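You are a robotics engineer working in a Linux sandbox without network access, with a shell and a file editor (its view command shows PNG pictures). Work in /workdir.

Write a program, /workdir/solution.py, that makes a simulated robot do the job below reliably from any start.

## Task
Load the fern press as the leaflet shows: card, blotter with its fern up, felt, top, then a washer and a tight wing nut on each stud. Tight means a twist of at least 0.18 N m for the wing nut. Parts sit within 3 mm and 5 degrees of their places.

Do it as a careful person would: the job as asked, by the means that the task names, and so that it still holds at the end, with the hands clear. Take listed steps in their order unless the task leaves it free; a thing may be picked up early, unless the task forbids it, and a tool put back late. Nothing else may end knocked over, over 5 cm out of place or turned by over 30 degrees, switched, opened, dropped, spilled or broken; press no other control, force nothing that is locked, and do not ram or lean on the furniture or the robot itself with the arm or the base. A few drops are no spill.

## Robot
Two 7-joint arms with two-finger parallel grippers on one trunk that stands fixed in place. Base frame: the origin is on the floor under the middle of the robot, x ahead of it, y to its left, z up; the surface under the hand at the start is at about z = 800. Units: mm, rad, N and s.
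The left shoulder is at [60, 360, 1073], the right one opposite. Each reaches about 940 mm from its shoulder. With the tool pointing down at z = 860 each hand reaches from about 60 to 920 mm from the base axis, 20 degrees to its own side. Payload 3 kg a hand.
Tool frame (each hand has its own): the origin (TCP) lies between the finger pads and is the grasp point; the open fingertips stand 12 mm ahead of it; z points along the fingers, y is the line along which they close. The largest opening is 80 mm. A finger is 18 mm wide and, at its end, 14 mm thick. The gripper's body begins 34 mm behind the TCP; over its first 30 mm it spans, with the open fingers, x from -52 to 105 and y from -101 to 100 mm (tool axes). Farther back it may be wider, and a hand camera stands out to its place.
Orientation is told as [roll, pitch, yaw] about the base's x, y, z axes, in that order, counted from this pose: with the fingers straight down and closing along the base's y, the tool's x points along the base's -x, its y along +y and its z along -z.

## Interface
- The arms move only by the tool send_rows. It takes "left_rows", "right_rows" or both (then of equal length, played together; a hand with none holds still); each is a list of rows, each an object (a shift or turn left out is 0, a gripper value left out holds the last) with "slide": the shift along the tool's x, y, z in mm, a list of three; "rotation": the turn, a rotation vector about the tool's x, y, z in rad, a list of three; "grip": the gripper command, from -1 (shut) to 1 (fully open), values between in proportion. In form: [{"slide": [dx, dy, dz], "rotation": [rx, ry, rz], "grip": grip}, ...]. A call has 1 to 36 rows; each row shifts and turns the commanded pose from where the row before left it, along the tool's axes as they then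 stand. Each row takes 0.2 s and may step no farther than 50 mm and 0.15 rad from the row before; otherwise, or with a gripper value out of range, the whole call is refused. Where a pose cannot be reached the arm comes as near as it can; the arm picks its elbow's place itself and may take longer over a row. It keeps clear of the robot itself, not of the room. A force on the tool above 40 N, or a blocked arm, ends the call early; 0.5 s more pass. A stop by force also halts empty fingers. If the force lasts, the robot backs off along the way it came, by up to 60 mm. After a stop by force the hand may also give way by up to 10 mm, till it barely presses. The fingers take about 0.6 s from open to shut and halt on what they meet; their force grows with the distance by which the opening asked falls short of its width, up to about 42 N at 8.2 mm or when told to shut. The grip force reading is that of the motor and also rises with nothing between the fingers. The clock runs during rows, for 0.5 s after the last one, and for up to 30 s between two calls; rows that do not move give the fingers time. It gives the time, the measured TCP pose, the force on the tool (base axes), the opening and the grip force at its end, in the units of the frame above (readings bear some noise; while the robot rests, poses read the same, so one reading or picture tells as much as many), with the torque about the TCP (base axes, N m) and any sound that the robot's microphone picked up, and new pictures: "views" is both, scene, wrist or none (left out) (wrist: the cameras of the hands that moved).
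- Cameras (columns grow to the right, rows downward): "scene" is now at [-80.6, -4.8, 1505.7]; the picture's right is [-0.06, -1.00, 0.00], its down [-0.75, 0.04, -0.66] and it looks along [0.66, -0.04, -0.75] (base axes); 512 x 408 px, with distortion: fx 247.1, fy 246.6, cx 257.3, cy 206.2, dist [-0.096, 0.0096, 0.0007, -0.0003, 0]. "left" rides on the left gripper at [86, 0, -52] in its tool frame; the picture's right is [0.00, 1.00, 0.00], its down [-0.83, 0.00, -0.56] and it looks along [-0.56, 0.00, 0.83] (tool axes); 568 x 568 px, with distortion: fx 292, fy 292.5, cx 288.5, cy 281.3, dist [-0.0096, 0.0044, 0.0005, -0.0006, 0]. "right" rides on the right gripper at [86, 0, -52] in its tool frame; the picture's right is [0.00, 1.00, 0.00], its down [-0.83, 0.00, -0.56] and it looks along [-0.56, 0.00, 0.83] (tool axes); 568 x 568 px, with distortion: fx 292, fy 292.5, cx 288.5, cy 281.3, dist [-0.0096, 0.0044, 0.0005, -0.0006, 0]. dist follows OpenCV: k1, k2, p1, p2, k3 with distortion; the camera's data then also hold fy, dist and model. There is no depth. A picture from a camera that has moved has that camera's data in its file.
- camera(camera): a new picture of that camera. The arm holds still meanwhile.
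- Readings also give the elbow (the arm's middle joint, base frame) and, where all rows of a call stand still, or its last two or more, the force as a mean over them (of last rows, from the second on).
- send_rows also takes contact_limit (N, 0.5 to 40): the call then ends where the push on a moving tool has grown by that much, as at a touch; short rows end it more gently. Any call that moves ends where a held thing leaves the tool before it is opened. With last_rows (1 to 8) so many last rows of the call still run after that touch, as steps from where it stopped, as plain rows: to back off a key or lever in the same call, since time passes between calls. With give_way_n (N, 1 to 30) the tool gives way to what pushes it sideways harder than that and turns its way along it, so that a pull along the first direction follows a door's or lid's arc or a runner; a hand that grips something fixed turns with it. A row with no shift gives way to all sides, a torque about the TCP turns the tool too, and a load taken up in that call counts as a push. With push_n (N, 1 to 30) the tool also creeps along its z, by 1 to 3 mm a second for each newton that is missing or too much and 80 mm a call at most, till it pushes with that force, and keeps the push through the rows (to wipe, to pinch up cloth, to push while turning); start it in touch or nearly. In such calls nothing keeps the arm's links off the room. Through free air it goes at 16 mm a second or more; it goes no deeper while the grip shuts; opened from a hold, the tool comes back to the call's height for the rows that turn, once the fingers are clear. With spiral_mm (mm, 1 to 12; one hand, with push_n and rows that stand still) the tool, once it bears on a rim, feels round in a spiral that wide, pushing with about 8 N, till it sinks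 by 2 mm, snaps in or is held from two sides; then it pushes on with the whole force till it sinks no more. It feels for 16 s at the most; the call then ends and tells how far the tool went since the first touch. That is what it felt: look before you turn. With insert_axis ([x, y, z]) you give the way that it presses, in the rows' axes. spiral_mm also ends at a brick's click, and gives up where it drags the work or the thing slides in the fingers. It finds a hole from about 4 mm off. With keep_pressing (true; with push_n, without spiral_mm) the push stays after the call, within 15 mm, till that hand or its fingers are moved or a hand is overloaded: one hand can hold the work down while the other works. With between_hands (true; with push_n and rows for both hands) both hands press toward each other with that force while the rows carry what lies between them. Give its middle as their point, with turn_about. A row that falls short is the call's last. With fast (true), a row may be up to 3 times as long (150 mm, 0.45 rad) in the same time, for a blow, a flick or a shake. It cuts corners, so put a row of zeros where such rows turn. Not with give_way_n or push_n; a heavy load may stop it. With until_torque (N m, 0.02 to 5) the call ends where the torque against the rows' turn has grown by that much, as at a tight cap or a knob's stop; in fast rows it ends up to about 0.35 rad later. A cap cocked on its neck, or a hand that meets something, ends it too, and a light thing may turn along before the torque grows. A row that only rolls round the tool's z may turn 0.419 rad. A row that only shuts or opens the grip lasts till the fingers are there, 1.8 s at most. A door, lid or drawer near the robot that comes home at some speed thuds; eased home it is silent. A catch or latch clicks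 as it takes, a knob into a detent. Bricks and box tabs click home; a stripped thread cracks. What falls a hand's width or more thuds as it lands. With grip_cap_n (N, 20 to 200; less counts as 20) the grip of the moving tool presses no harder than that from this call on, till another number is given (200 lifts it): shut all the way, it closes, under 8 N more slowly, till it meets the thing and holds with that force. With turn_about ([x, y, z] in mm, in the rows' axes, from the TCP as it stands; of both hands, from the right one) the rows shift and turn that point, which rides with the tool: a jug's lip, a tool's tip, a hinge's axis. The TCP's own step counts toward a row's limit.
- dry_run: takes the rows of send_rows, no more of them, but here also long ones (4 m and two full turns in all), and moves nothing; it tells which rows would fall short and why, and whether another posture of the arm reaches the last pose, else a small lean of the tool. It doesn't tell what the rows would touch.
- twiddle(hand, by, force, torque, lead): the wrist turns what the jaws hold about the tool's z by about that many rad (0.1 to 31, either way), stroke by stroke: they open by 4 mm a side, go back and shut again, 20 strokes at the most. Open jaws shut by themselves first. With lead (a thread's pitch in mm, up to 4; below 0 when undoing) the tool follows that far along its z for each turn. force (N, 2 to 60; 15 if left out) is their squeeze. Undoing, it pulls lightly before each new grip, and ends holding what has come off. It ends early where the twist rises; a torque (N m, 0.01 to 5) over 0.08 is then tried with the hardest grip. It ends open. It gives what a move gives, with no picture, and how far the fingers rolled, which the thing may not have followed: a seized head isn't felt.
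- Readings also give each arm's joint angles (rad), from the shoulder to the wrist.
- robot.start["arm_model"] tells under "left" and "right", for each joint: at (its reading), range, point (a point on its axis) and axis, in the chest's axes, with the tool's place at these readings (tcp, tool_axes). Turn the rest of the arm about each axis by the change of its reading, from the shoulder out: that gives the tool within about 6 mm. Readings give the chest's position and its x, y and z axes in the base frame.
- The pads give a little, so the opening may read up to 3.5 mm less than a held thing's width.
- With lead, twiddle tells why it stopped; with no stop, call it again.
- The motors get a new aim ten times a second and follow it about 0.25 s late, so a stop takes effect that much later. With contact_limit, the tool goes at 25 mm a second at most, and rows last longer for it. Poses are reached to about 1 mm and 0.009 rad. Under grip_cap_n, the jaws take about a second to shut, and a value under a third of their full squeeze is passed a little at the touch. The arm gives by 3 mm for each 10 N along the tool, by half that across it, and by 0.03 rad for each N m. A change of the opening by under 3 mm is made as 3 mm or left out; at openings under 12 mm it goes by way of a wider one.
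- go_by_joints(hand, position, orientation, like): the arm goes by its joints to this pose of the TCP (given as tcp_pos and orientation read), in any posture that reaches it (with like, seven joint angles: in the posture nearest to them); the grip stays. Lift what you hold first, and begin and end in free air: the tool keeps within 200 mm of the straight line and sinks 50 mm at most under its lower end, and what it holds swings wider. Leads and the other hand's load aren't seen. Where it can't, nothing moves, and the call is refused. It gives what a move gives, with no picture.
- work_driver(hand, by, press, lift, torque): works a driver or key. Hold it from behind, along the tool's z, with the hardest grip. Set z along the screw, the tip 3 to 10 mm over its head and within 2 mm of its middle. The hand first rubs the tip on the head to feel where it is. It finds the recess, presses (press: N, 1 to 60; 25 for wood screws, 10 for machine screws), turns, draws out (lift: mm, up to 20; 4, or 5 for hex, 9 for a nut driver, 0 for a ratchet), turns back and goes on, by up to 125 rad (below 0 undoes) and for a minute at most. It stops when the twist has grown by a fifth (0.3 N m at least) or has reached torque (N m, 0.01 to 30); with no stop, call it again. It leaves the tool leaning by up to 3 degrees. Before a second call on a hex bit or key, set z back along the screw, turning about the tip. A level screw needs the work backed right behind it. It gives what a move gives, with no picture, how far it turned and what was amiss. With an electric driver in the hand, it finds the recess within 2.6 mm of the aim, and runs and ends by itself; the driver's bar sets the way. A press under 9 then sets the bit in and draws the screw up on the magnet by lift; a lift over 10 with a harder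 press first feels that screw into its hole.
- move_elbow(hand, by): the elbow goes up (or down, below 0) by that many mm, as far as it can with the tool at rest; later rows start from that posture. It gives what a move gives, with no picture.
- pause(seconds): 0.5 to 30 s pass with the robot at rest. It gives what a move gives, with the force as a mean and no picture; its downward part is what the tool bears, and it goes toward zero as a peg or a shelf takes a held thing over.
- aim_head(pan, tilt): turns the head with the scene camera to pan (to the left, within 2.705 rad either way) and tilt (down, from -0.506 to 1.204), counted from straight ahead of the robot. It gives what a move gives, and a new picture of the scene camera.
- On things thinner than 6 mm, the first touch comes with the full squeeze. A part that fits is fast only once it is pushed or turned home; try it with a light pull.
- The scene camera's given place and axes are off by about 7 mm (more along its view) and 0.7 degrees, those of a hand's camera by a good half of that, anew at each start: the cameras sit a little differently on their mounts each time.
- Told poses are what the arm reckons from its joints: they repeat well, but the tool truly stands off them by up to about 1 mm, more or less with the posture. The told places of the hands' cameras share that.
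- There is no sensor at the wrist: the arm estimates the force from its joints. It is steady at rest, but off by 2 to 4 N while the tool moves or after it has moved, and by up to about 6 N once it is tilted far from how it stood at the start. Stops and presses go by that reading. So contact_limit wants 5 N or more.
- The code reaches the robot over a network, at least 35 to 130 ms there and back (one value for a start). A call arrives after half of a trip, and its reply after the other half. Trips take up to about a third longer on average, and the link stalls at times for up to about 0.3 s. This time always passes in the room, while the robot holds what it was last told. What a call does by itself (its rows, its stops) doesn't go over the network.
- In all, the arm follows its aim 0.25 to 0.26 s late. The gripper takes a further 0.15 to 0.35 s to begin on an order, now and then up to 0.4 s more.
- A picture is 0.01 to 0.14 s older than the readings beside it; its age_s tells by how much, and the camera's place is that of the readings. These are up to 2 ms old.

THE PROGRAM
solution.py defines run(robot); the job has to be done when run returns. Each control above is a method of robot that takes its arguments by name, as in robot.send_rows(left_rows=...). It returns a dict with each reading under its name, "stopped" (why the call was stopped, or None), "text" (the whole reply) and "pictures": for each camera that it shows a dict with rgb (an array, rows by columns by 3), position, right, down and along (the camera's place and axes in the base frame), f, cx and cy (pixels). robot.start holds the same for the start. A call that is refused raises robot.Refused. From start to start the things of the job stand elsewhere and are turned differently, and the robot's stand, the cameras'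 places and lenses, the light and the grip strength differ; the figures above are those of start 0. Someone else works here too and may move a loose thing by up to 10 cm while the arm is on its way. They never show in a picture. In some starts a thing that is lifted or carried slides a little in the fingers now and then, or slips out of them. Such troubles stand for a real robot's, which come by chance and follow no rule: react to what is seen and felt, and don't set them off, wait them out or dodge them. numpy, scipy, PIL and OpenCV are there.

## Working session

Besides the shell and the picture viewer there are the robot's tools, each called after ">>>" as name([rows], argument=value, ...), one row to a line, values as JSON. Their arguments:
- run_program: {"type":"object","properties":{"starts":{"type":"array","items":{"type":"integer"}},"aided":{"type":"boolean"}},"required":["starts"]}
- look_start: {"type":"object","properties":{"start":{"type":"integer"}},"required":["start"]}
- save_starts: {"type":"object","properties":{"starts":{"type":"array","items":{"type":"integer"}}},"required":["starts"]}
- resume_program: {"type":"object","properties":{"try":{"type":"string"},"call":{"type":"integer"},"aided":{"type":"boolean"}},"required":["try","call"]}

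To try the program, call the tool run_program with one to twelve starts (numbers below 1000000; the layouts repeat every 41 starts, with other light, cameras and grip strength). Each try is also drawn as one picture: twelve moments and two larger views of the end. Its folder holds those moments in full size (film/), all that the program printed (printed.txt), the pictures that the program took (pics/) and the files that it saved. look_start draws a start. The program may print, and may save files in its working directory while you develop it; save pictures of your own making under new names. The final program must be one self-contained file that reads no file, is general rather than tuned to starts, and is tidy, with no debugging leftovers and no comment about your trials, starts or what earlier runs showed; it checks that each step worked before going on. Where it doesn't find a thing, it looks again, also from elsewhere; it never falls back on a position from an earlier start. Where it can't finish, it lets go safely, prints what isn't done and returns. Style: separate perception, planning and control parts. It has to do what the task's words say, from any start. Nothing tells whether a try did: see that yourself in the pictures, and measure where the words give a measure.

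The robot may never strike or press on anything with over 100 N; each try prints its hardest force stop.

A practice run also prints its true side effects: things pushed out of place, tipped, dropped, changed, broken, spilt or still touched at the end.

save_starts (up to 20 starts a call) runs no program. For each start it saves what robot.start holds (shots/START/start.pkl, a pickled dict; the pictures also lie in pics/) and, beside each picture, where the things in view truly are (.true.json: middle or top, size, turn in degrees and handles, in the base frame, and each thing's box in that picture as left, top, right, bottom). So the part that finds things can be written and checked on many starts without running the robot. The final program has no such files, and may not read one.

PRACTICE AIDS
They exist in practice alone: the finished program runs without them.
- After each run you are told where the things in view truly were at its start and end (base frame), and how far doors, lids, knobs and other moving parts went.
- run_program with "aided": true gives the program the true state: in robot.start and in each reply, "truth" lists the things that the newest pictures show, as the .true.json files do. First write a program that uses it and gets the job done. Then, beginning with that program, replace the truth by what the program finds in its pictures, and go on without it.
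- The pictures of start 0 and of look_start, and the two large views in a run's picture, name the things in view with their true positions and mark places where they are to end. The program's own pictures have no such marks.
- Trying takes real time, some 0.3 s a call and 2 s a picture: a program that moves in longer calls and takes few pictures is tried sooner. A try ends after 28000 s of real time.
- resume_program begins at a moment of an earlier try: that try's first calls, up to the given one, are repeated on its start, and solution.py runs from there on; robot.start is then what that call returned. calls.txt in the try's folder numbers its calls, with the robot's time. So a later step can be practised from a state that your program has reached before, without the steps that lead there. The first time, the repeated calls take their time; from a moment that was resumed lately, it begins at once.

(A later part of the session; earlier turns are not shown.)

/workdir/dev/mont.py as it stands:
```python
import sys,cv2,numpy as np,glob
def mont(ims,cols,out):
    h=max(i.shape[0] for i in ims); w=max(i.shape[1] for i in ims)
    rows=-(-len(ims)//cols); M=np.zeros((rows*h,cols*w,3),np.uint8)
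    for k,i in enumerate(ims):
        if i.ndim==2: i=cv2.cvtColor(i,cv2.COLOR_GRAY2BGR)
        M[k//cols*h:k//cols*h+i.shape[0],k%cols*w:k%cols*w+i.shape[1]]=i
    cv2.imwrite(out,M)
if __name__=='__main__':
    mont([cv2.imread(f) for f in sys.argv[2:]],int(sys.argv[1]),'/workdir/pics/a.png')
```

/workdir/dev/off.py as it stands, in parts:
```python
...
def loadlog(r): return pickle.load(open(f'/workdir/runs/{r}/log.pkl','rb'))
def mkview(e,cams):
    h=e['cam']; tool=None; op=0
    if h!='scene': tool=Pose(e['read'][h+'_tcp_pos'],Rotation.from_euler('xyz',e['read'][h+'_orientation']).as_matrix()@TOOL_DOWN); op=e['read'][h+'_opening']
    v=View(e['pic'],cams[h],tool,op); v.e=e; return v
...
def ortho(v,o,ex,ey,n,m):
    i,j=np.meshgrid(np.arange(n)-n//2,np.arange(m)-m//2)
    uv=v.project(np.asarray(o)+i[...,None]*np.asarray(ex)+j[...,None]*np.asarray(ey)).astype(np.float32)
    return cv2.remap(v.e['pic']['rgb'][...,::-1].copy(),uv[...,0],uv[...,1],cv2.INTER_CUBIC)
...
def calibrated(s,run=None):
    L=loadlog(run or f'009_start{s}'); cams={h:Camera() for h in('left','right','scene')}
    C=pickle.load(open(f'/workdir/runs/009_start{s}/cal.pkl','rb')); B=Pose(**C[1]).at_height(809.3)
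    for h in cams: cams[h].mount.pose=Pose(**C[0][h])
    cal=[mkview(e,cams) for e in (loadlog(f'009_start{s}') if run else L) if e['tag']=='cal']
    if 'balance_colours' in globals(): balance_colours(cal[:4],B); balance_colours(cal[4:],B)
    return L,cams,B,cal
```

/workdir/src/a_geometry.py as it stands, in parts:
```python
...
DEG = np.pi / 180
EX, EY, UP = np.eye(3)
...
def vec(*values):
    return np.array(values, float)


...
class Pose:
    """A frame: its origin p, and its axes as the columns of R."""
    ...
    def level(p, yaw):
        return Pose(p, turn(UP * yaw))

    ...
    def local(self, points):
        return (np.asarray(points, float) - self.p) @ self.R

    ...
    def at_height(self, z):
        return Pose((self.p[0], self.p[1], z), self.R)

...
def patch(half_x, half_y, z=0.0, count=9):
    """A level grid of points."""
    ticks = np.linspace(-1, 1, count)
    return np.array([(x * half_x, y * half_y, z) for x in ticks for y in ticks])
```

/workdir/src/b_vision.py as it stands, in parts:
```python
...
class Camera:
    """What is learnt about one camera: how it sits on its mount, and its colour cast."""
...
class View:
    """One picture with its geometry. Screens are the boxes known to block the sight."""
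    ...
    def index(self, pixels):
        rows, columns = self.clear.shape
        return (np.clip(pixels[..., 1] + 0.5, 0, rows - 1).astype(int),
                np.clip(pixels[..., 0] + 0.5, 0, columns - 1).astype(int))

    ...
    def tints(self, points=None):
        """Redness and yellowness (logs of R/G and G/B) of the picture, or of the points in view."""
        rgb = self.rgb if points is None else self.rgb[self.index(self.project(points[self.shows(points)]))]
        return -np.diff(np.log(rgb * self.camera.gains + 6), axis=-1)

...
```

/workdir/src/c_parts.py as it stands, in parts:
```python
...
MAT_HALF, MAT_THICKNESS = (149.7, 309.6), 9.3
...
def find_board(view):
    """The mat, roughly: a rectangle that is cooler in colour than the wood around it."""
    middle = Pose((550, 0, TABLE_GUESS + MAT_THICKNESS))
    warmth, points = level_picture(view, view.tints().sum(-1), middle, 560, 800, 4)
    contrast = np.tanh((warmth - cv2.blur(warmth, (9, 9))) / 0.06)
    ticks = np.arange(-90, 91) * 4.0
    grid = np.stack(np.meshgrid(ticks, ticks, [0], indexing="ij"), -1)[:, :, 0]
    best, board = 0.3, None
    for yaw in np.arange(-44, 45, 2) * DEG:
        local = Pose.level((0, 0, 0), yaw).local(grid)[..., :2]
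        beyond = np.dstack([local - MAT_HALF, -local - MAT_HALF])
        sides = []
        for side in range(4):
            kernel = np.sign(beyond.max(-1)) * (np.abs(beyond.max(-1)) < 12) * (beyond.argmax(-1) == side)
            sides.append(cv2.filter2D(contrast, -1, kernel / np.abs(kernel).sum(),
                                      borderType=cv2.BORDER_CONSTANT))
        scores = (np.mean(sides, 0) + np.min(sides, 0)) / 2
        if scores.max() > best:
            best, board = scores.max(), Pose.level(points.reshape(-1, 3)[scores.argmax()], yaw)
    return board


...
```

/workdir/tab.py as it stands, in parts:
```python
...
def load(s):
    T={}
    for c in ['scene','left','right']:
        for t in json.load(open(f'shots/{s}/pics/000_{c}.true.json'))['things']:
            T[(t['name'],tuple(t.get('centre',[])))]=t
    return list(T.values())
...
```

View /workdir/pics/a.png

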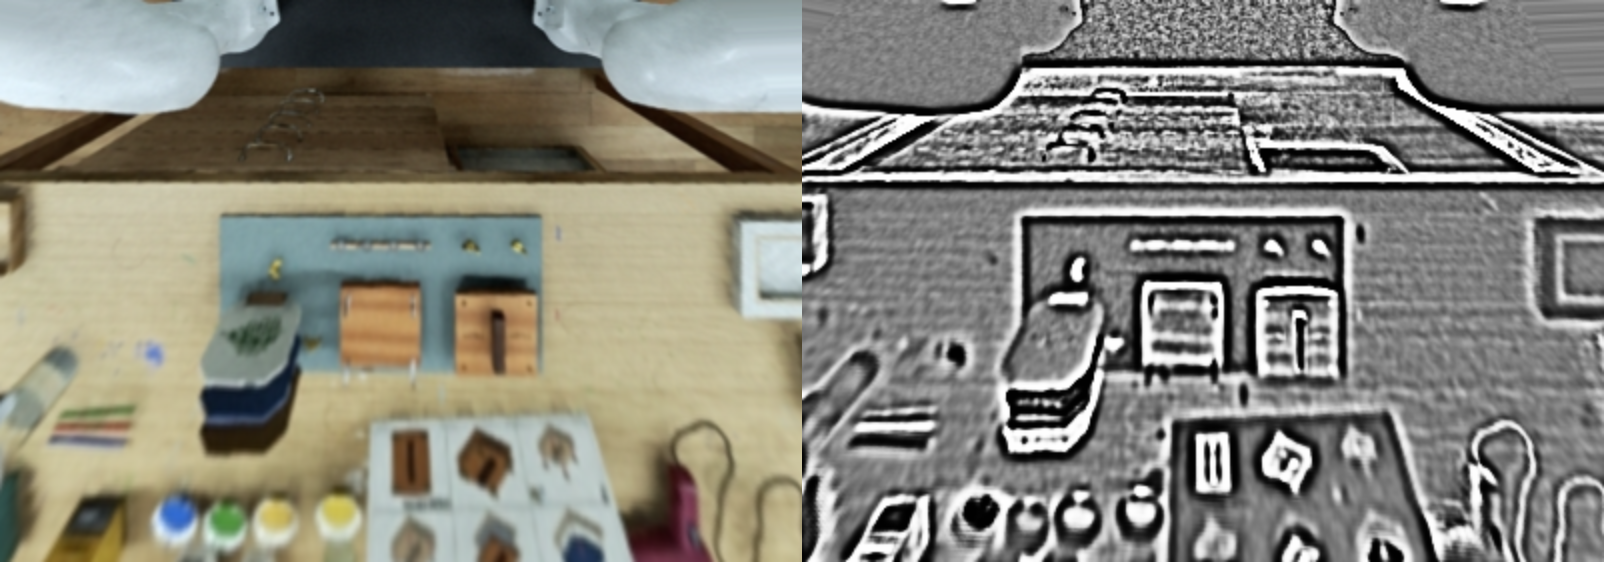

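```bash
cd /workdir && python - <<'EOF'
s=open('src/c_parts.py').read()
i=s.index("    contrast = np.tanh"); j=s.index("        if scores.max() > best")
s=s[:i]+'''    wood = np.median(warmth[len(warmth) // 3:-len(warmth) // 4])
    warm = np.tanh((warmth - wood + 0.22) / 0.08)
    ticks = np.arange(-100, 101) * 4.0
    grid = np.stack(np.meshgrid(ticks, ticks, [0], indexing="ij"), -1)[:, :, 0]
    best, board = 0.45, None
    for yaw in np.arange(-44, 45, 2) * DEG:
        outside = (np.abs(Pose.level((0, 0, 0), yaw).local(grid)[..., :2]) - MAT_HALF).max(-1)
        kernel = outside * np.exp(-0.5 * (outside / 20) ** 2)
        scores = cv2.filter2D(warm, -1, kernel / np.abs(kernel).sum(), borderType=cv2.BORDER_CONSTANT)
'''+s[j:]
s+='''

MAT_TINT = vec(-0.14, 0.02)


def balance_colours(views, board):
    """Sets a camera's gains so that the mat takes its usual colour."""
    views[0].camera.gains = np.ones(3)
    bare = board(patch(12, 280, count=15) - 60 * EX)
    red, yellow = np.median(np.vstack([view.tints(bare) for view in views]), 0) - MAT_TINT
    views[0].camera.gains = np.exp([-red, 0, yellow])
'''
open('src/c_parts.py','w').write(s)
EOF
cat > dev/t3.py <<'EOF'
from off import *
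import tab
for s,p in [(s,pickle.load(open(f'shots/{s}/start.pkl','rb'))['pictures']['scene']) for s in list(range(43))+[48,82]]+[(s,loadlog(f'009_start{s}')[0]['pic']) for s in(0,4,7,9,14,16,19,25,32,37,39)]:
    b=find_board(View(p,Camera()))
    c=[t for t in tab.load(s) if t['name']=='fern blotter'][0]['centre']
    print(s,b and (*np.round(b.p[:2]-(c[0]-5,c[1]+215)).astype(int).tolist(),round(b.yaw/DEG)),end='; ')
EOF
python dev/t3.py; python dev/t2.py | sed 's/array//g' | grep -v '^\['
cat > dev/t3.py <<'EOF'
from off import *
ims=[]
for s,k in ((4,3),(7,0),(14,4),(16,3),(25,7),(37,0),(39,3),(32,6)):
    L,cams,B,vs=calibrated(s); v=vs[k]; t=v.tints()
    m=t[...,1]-1.5*t[...,0]
    ims+=[v.e['pic']['rgb'][:330,:,::-1],cv2.applyColorMap(np.uint8(np.clip(m[:330]*255,0,255)),cv2.COLORMAP_JET)]
mont([cv2.resize(i,None,fx=.8,fy=.8,interpolation=cv2.INTER_AREA) for i in ims],4,'pics/a.png')
EOF
python dev/t3.py
```

```text
0 (4, 0, 0); 1 (-2, 12, 0); 2 (12, -12, 0); 3 (4, -8, 0); 4 (-4, -12, 0); 5 (-6, -20, 0); 6 (2, 8, 0); 7 (0, -14, 0); 8 (0, 2, 2); 9 (6, -4, 0); 10 (10, 0, -2); 11 (6, 2, 0); 12 (-2, 8, 0); 13 (-10, 6, 0); 14 (8, -2, 0); 15 (2, -8, 0); 16 (12, 2, 0); 17 (-2, 2, 0); 18 (2, -2, 0); 19 (-10, 6, 0); 20 (0, 0, 0); 21 (14, 8, 0); 22 (14, 26, 0); 23 (-2, 0, 2); 24 (-6, 8, 0); 25 (-8, -8, 0); 26 (-24, 0, 2); 27 (-8, -2, 0); 28 (2, 4, 2); 29 (-18, 18, 0); 30 (-6, -4, 0); 31 (4, 12, 0); 32 (8, 6, 0); 33 (-10, -2, 0); 34 (-16, 6, 2); 35 (6, 2, 2); 36 (4, -2, 0); 37 (-8, 10, 2); 38 (-12, -4, 0); 39 (8, 4, 0); 40 (10, 12, 0); 41 (16, 12, 0); 42 (6, -4, 0); 48 (20, -6, -2); 82 (4, -4, 2); 0 (8, 0, 0); 4 (-4, -12, 0); 7 (0, -14, 0); 9 (6, -4, 0); 14 (8, -2, 0); 16 (12, 2, 0); 19 (-10, 6, 0); 25 (-8, -8, 0); 32 (8, 6, 0); 37 (-8, 10, 2); 39 (8, 4, 0); 19 [-0.38  0.38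  0.04] [-0.79 -1.02  0.44] [-0.35 -1.15 -0.32] [-0.61 -0.95  0.44] [0.65 0.85 0.92 0.85] 6.6
     [([ 1.2,  1.4, -7. , -0.4,  0.1,  0.1]), ([-0.1,  1.9,  1.2, -0.5,  0.1, -0.3])]
25 [ 1.01  0.33 -0.48] [ 0.83  0.25 -0.01] [ 0.95  0.65 -0.51] [ 0.75  0.04 -0.47] [0.82 0.93 0.96 0.98] 6.1
     [([  0.6,  -1.9, -10.9,   0. ,   0.1,   0.3]), ([ 6.6, -3.8, -6. ,  0.2,  0.3, -0.4])]
32 [ 0.36  2.06 -0.56] [ 0.    0.75 -0.09] [ 0.64  1.88 -1.21] [-0.11  0.86 -0.45] [0.61 0.79 0.83 0.83] 6.2
     [([ -0.4,   0.4, -10. ,  -0.1,   0.4,   0. ]), ([-2.4,  5.5,  7.3,  0.1, -0.4,  0.1])]
37 [ 0.43 -0.02 -0.33] [0.71 0.71 0.62] [1.65 0.95 0.24] [ 0.98  1.   -0.09] [0.6  0.77 0.85 0.78] 6.0
     [([ 2.5, -1.8,  0.7,  0. , -0.1, -0.1]), ([-0.9,  0.4, -4.6, -0.6, -0. ,  0.4])]
39 [ 0.94  0.68 -0.23] [-0.15  0.96  0.62] [0.67 1.07 0.5 ] [0.03 0.92 0.52] [0.75 0.88 0.93 0.96] 5.2
     [([ 5.6,  3.7, -3.2, -0.5,  0.2,  0.3]), ([ 2.2,  1.3, -3.2,  0.4,  0. , -0.1])]
```

View /workdir/pics/a.png

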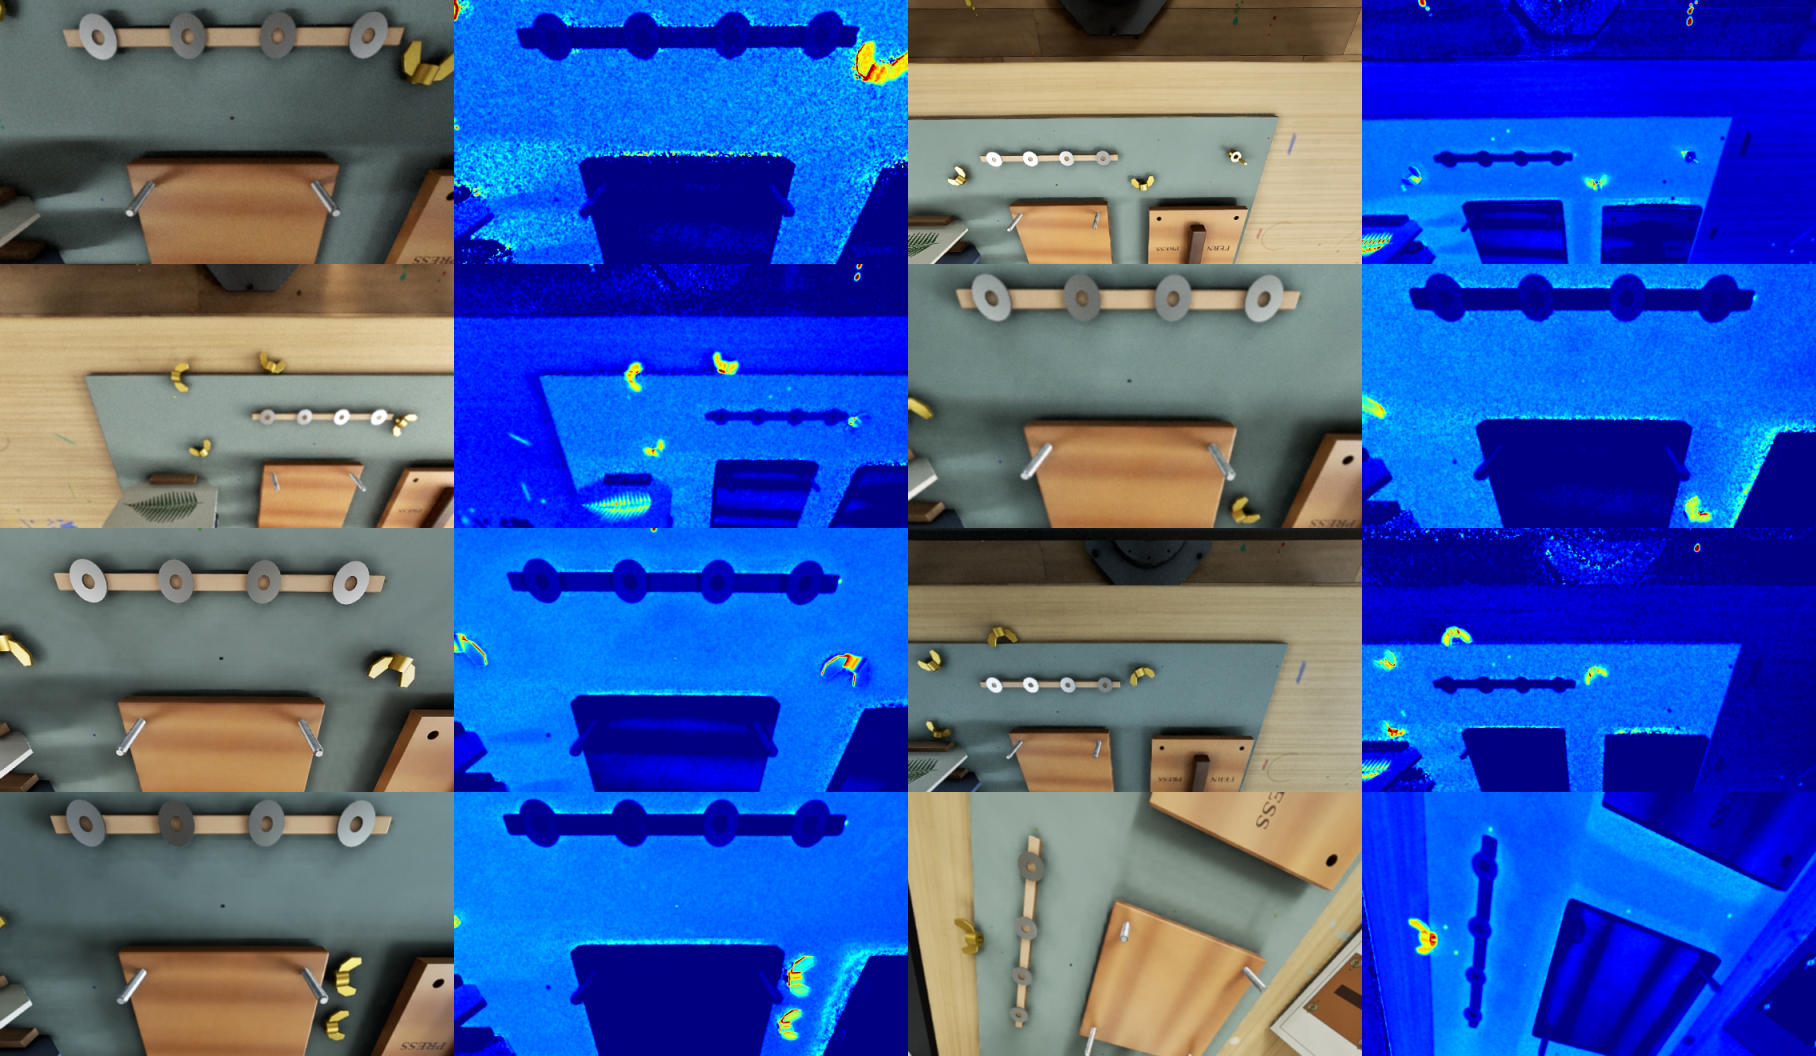

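```bash
cd /workdir
cat > dev/t3.py <<'EOF'
from off import *
from cam import grid
import tab
L,cams,B,vs=calibrated(39); ims=[]; B=Pose(np.round(B.p/10)*10).at_height(809.3)
V={e['tag']:e for e in L if e['cam']!='scene'}
def O(v,o,ex,ey,pp=2.6): return grid(ortho(v,B(o),vec(*ex)/pp,vec(*ey)/pp,560,420),pp,10)
ims.append(O(vs[7],(-100,0,8),(0,-1,0),(-1,0,0)))
ims.append(O(vs[4],(3,-215,70),(0,-1,0),(0,0,-1)))
ims.append(O(vs[5],(60,-215,20),(0,-1,0),(-1,0,0)))
L4,c4,B4,_=calibrated(4,'011_start4'); B=Pose((630,0,809.3))
ims.append(O(mkview(L4[0],c4),(50,215,14),(0,-1,0),(-1,0,0)))
for t in('obs blotter','laid blotter'): ims.append(cv2.resize(V[t]['pic']['rgb'][:426,:,::-1],(560,420)))
mont(ims,3,'pics/a.png'); print([t for t in tab.load(4) if 'leaflet' in t['name']])
EOF
python dev/t3.py
```

```text
[{'name': 'fern press leaflet', 'centre': [925.0, 201.0, 933.0], 'size': [420.0, 193.0, 265.0], 'yaw': -90.0, 'tilt': 0, 'foot_top_z': [800.0, 1065.0], 'box': [407, 380, 577, 545]}]
```

View /workdir/pics/a.png

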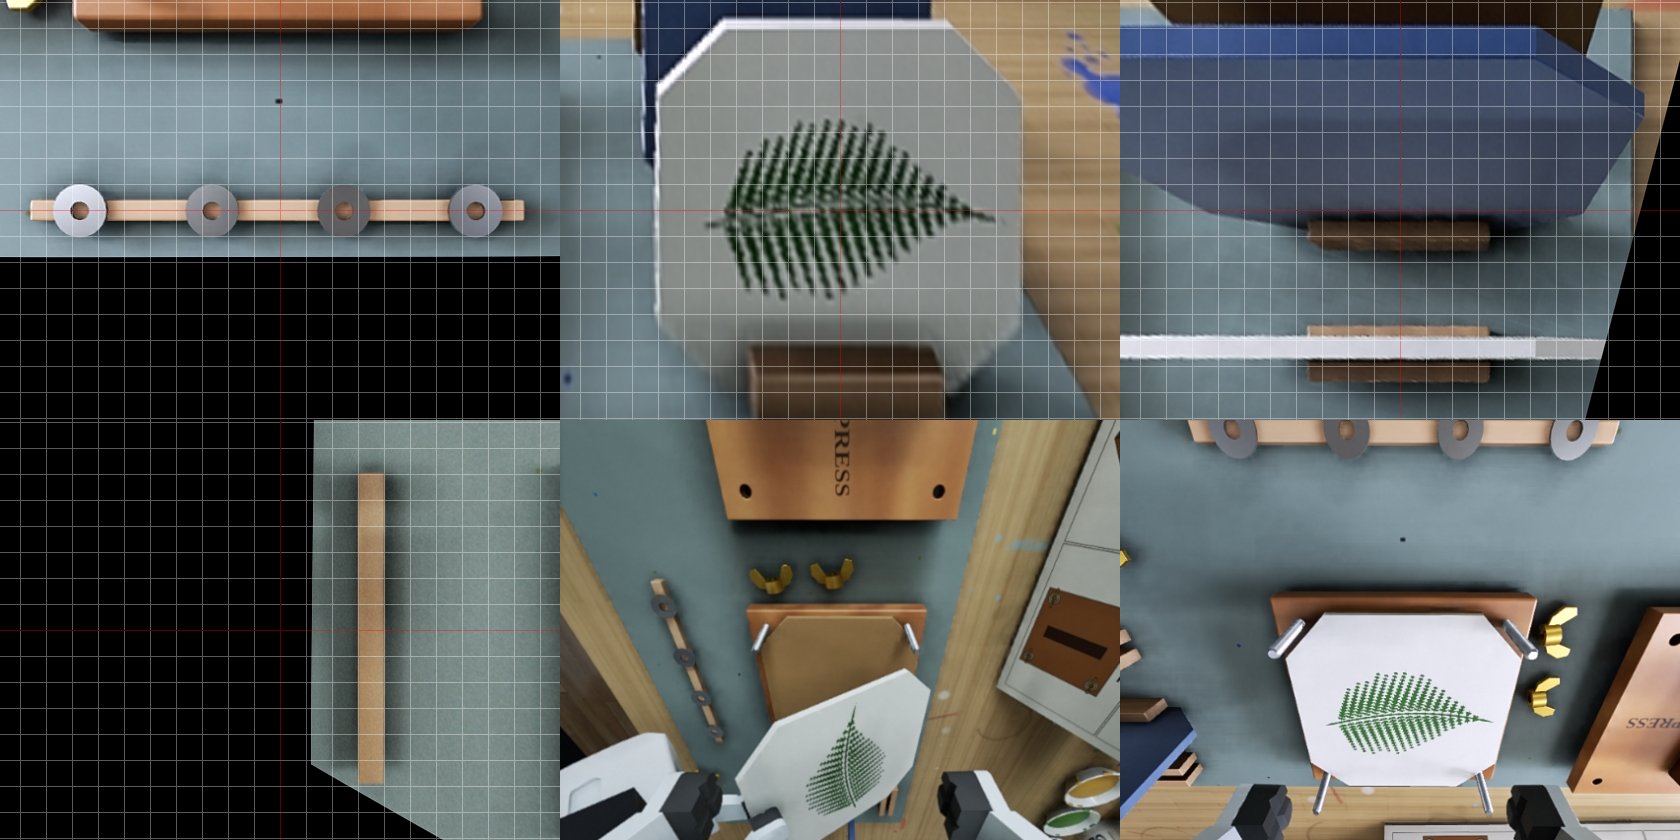

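```bash
cd /workdir; ls; ls src dev runs; wc -l src/*.py dev/*.py
```

```text
dev
pics
runs
shots
solution.py
src
start0
tab.py
dev:
aid.py
base0.py
cal0.npy
cal0left.npy
cal0right.npy
cam.py
e1.py
e2.py
e3.py
e4.py
e5.py
e6.py
m1.py
m2.py
m3.py
mont.py
off.py
show.py
t1.py
t2.py
t3.py

runs:
002_start1
005_start0
006_start0
007_start0
007_start37
007_start4
008_start0
008_start37
008_start4
009_start0
009_start14
009_start16
009_start19
009_start25
009_start3
009_start32
009_start37
009_start39
009_start4
009_start7
009_start9
010_start4
011_start4
012_start4
013_start4
014_start4
015_start4
016_start4
017_start4
018_start4
019_start4
020_start4
021_start4

src:
a_geometry.py
b_vision.py
c_parts.py
d_kin.py
f_control.py
  156 src/a_geometry.py
  245 src/b_vision.py
  140 src/c_parts.py
   58 src/d_kin.py
  112 src/f_control.py
   39 dev/aid.py
   50 dev/base0.py
   32 dev/cam.py
   34 dev/e1.py
   27 dev/e2.py
   61 dev/e3.py
   51 dev/e4.py
   25 dev/e5.py
    4 dev/e6.py
   37 dev/m1.py
   40 dev/m2.py
   25 dev/m3.py
   10 dev/mont.py
   34 dev/off.py
    9 dev/show.py
   50 dev/t1.py
   17 dev/t2.py
   13 dev/t3.py
 1269 total
```

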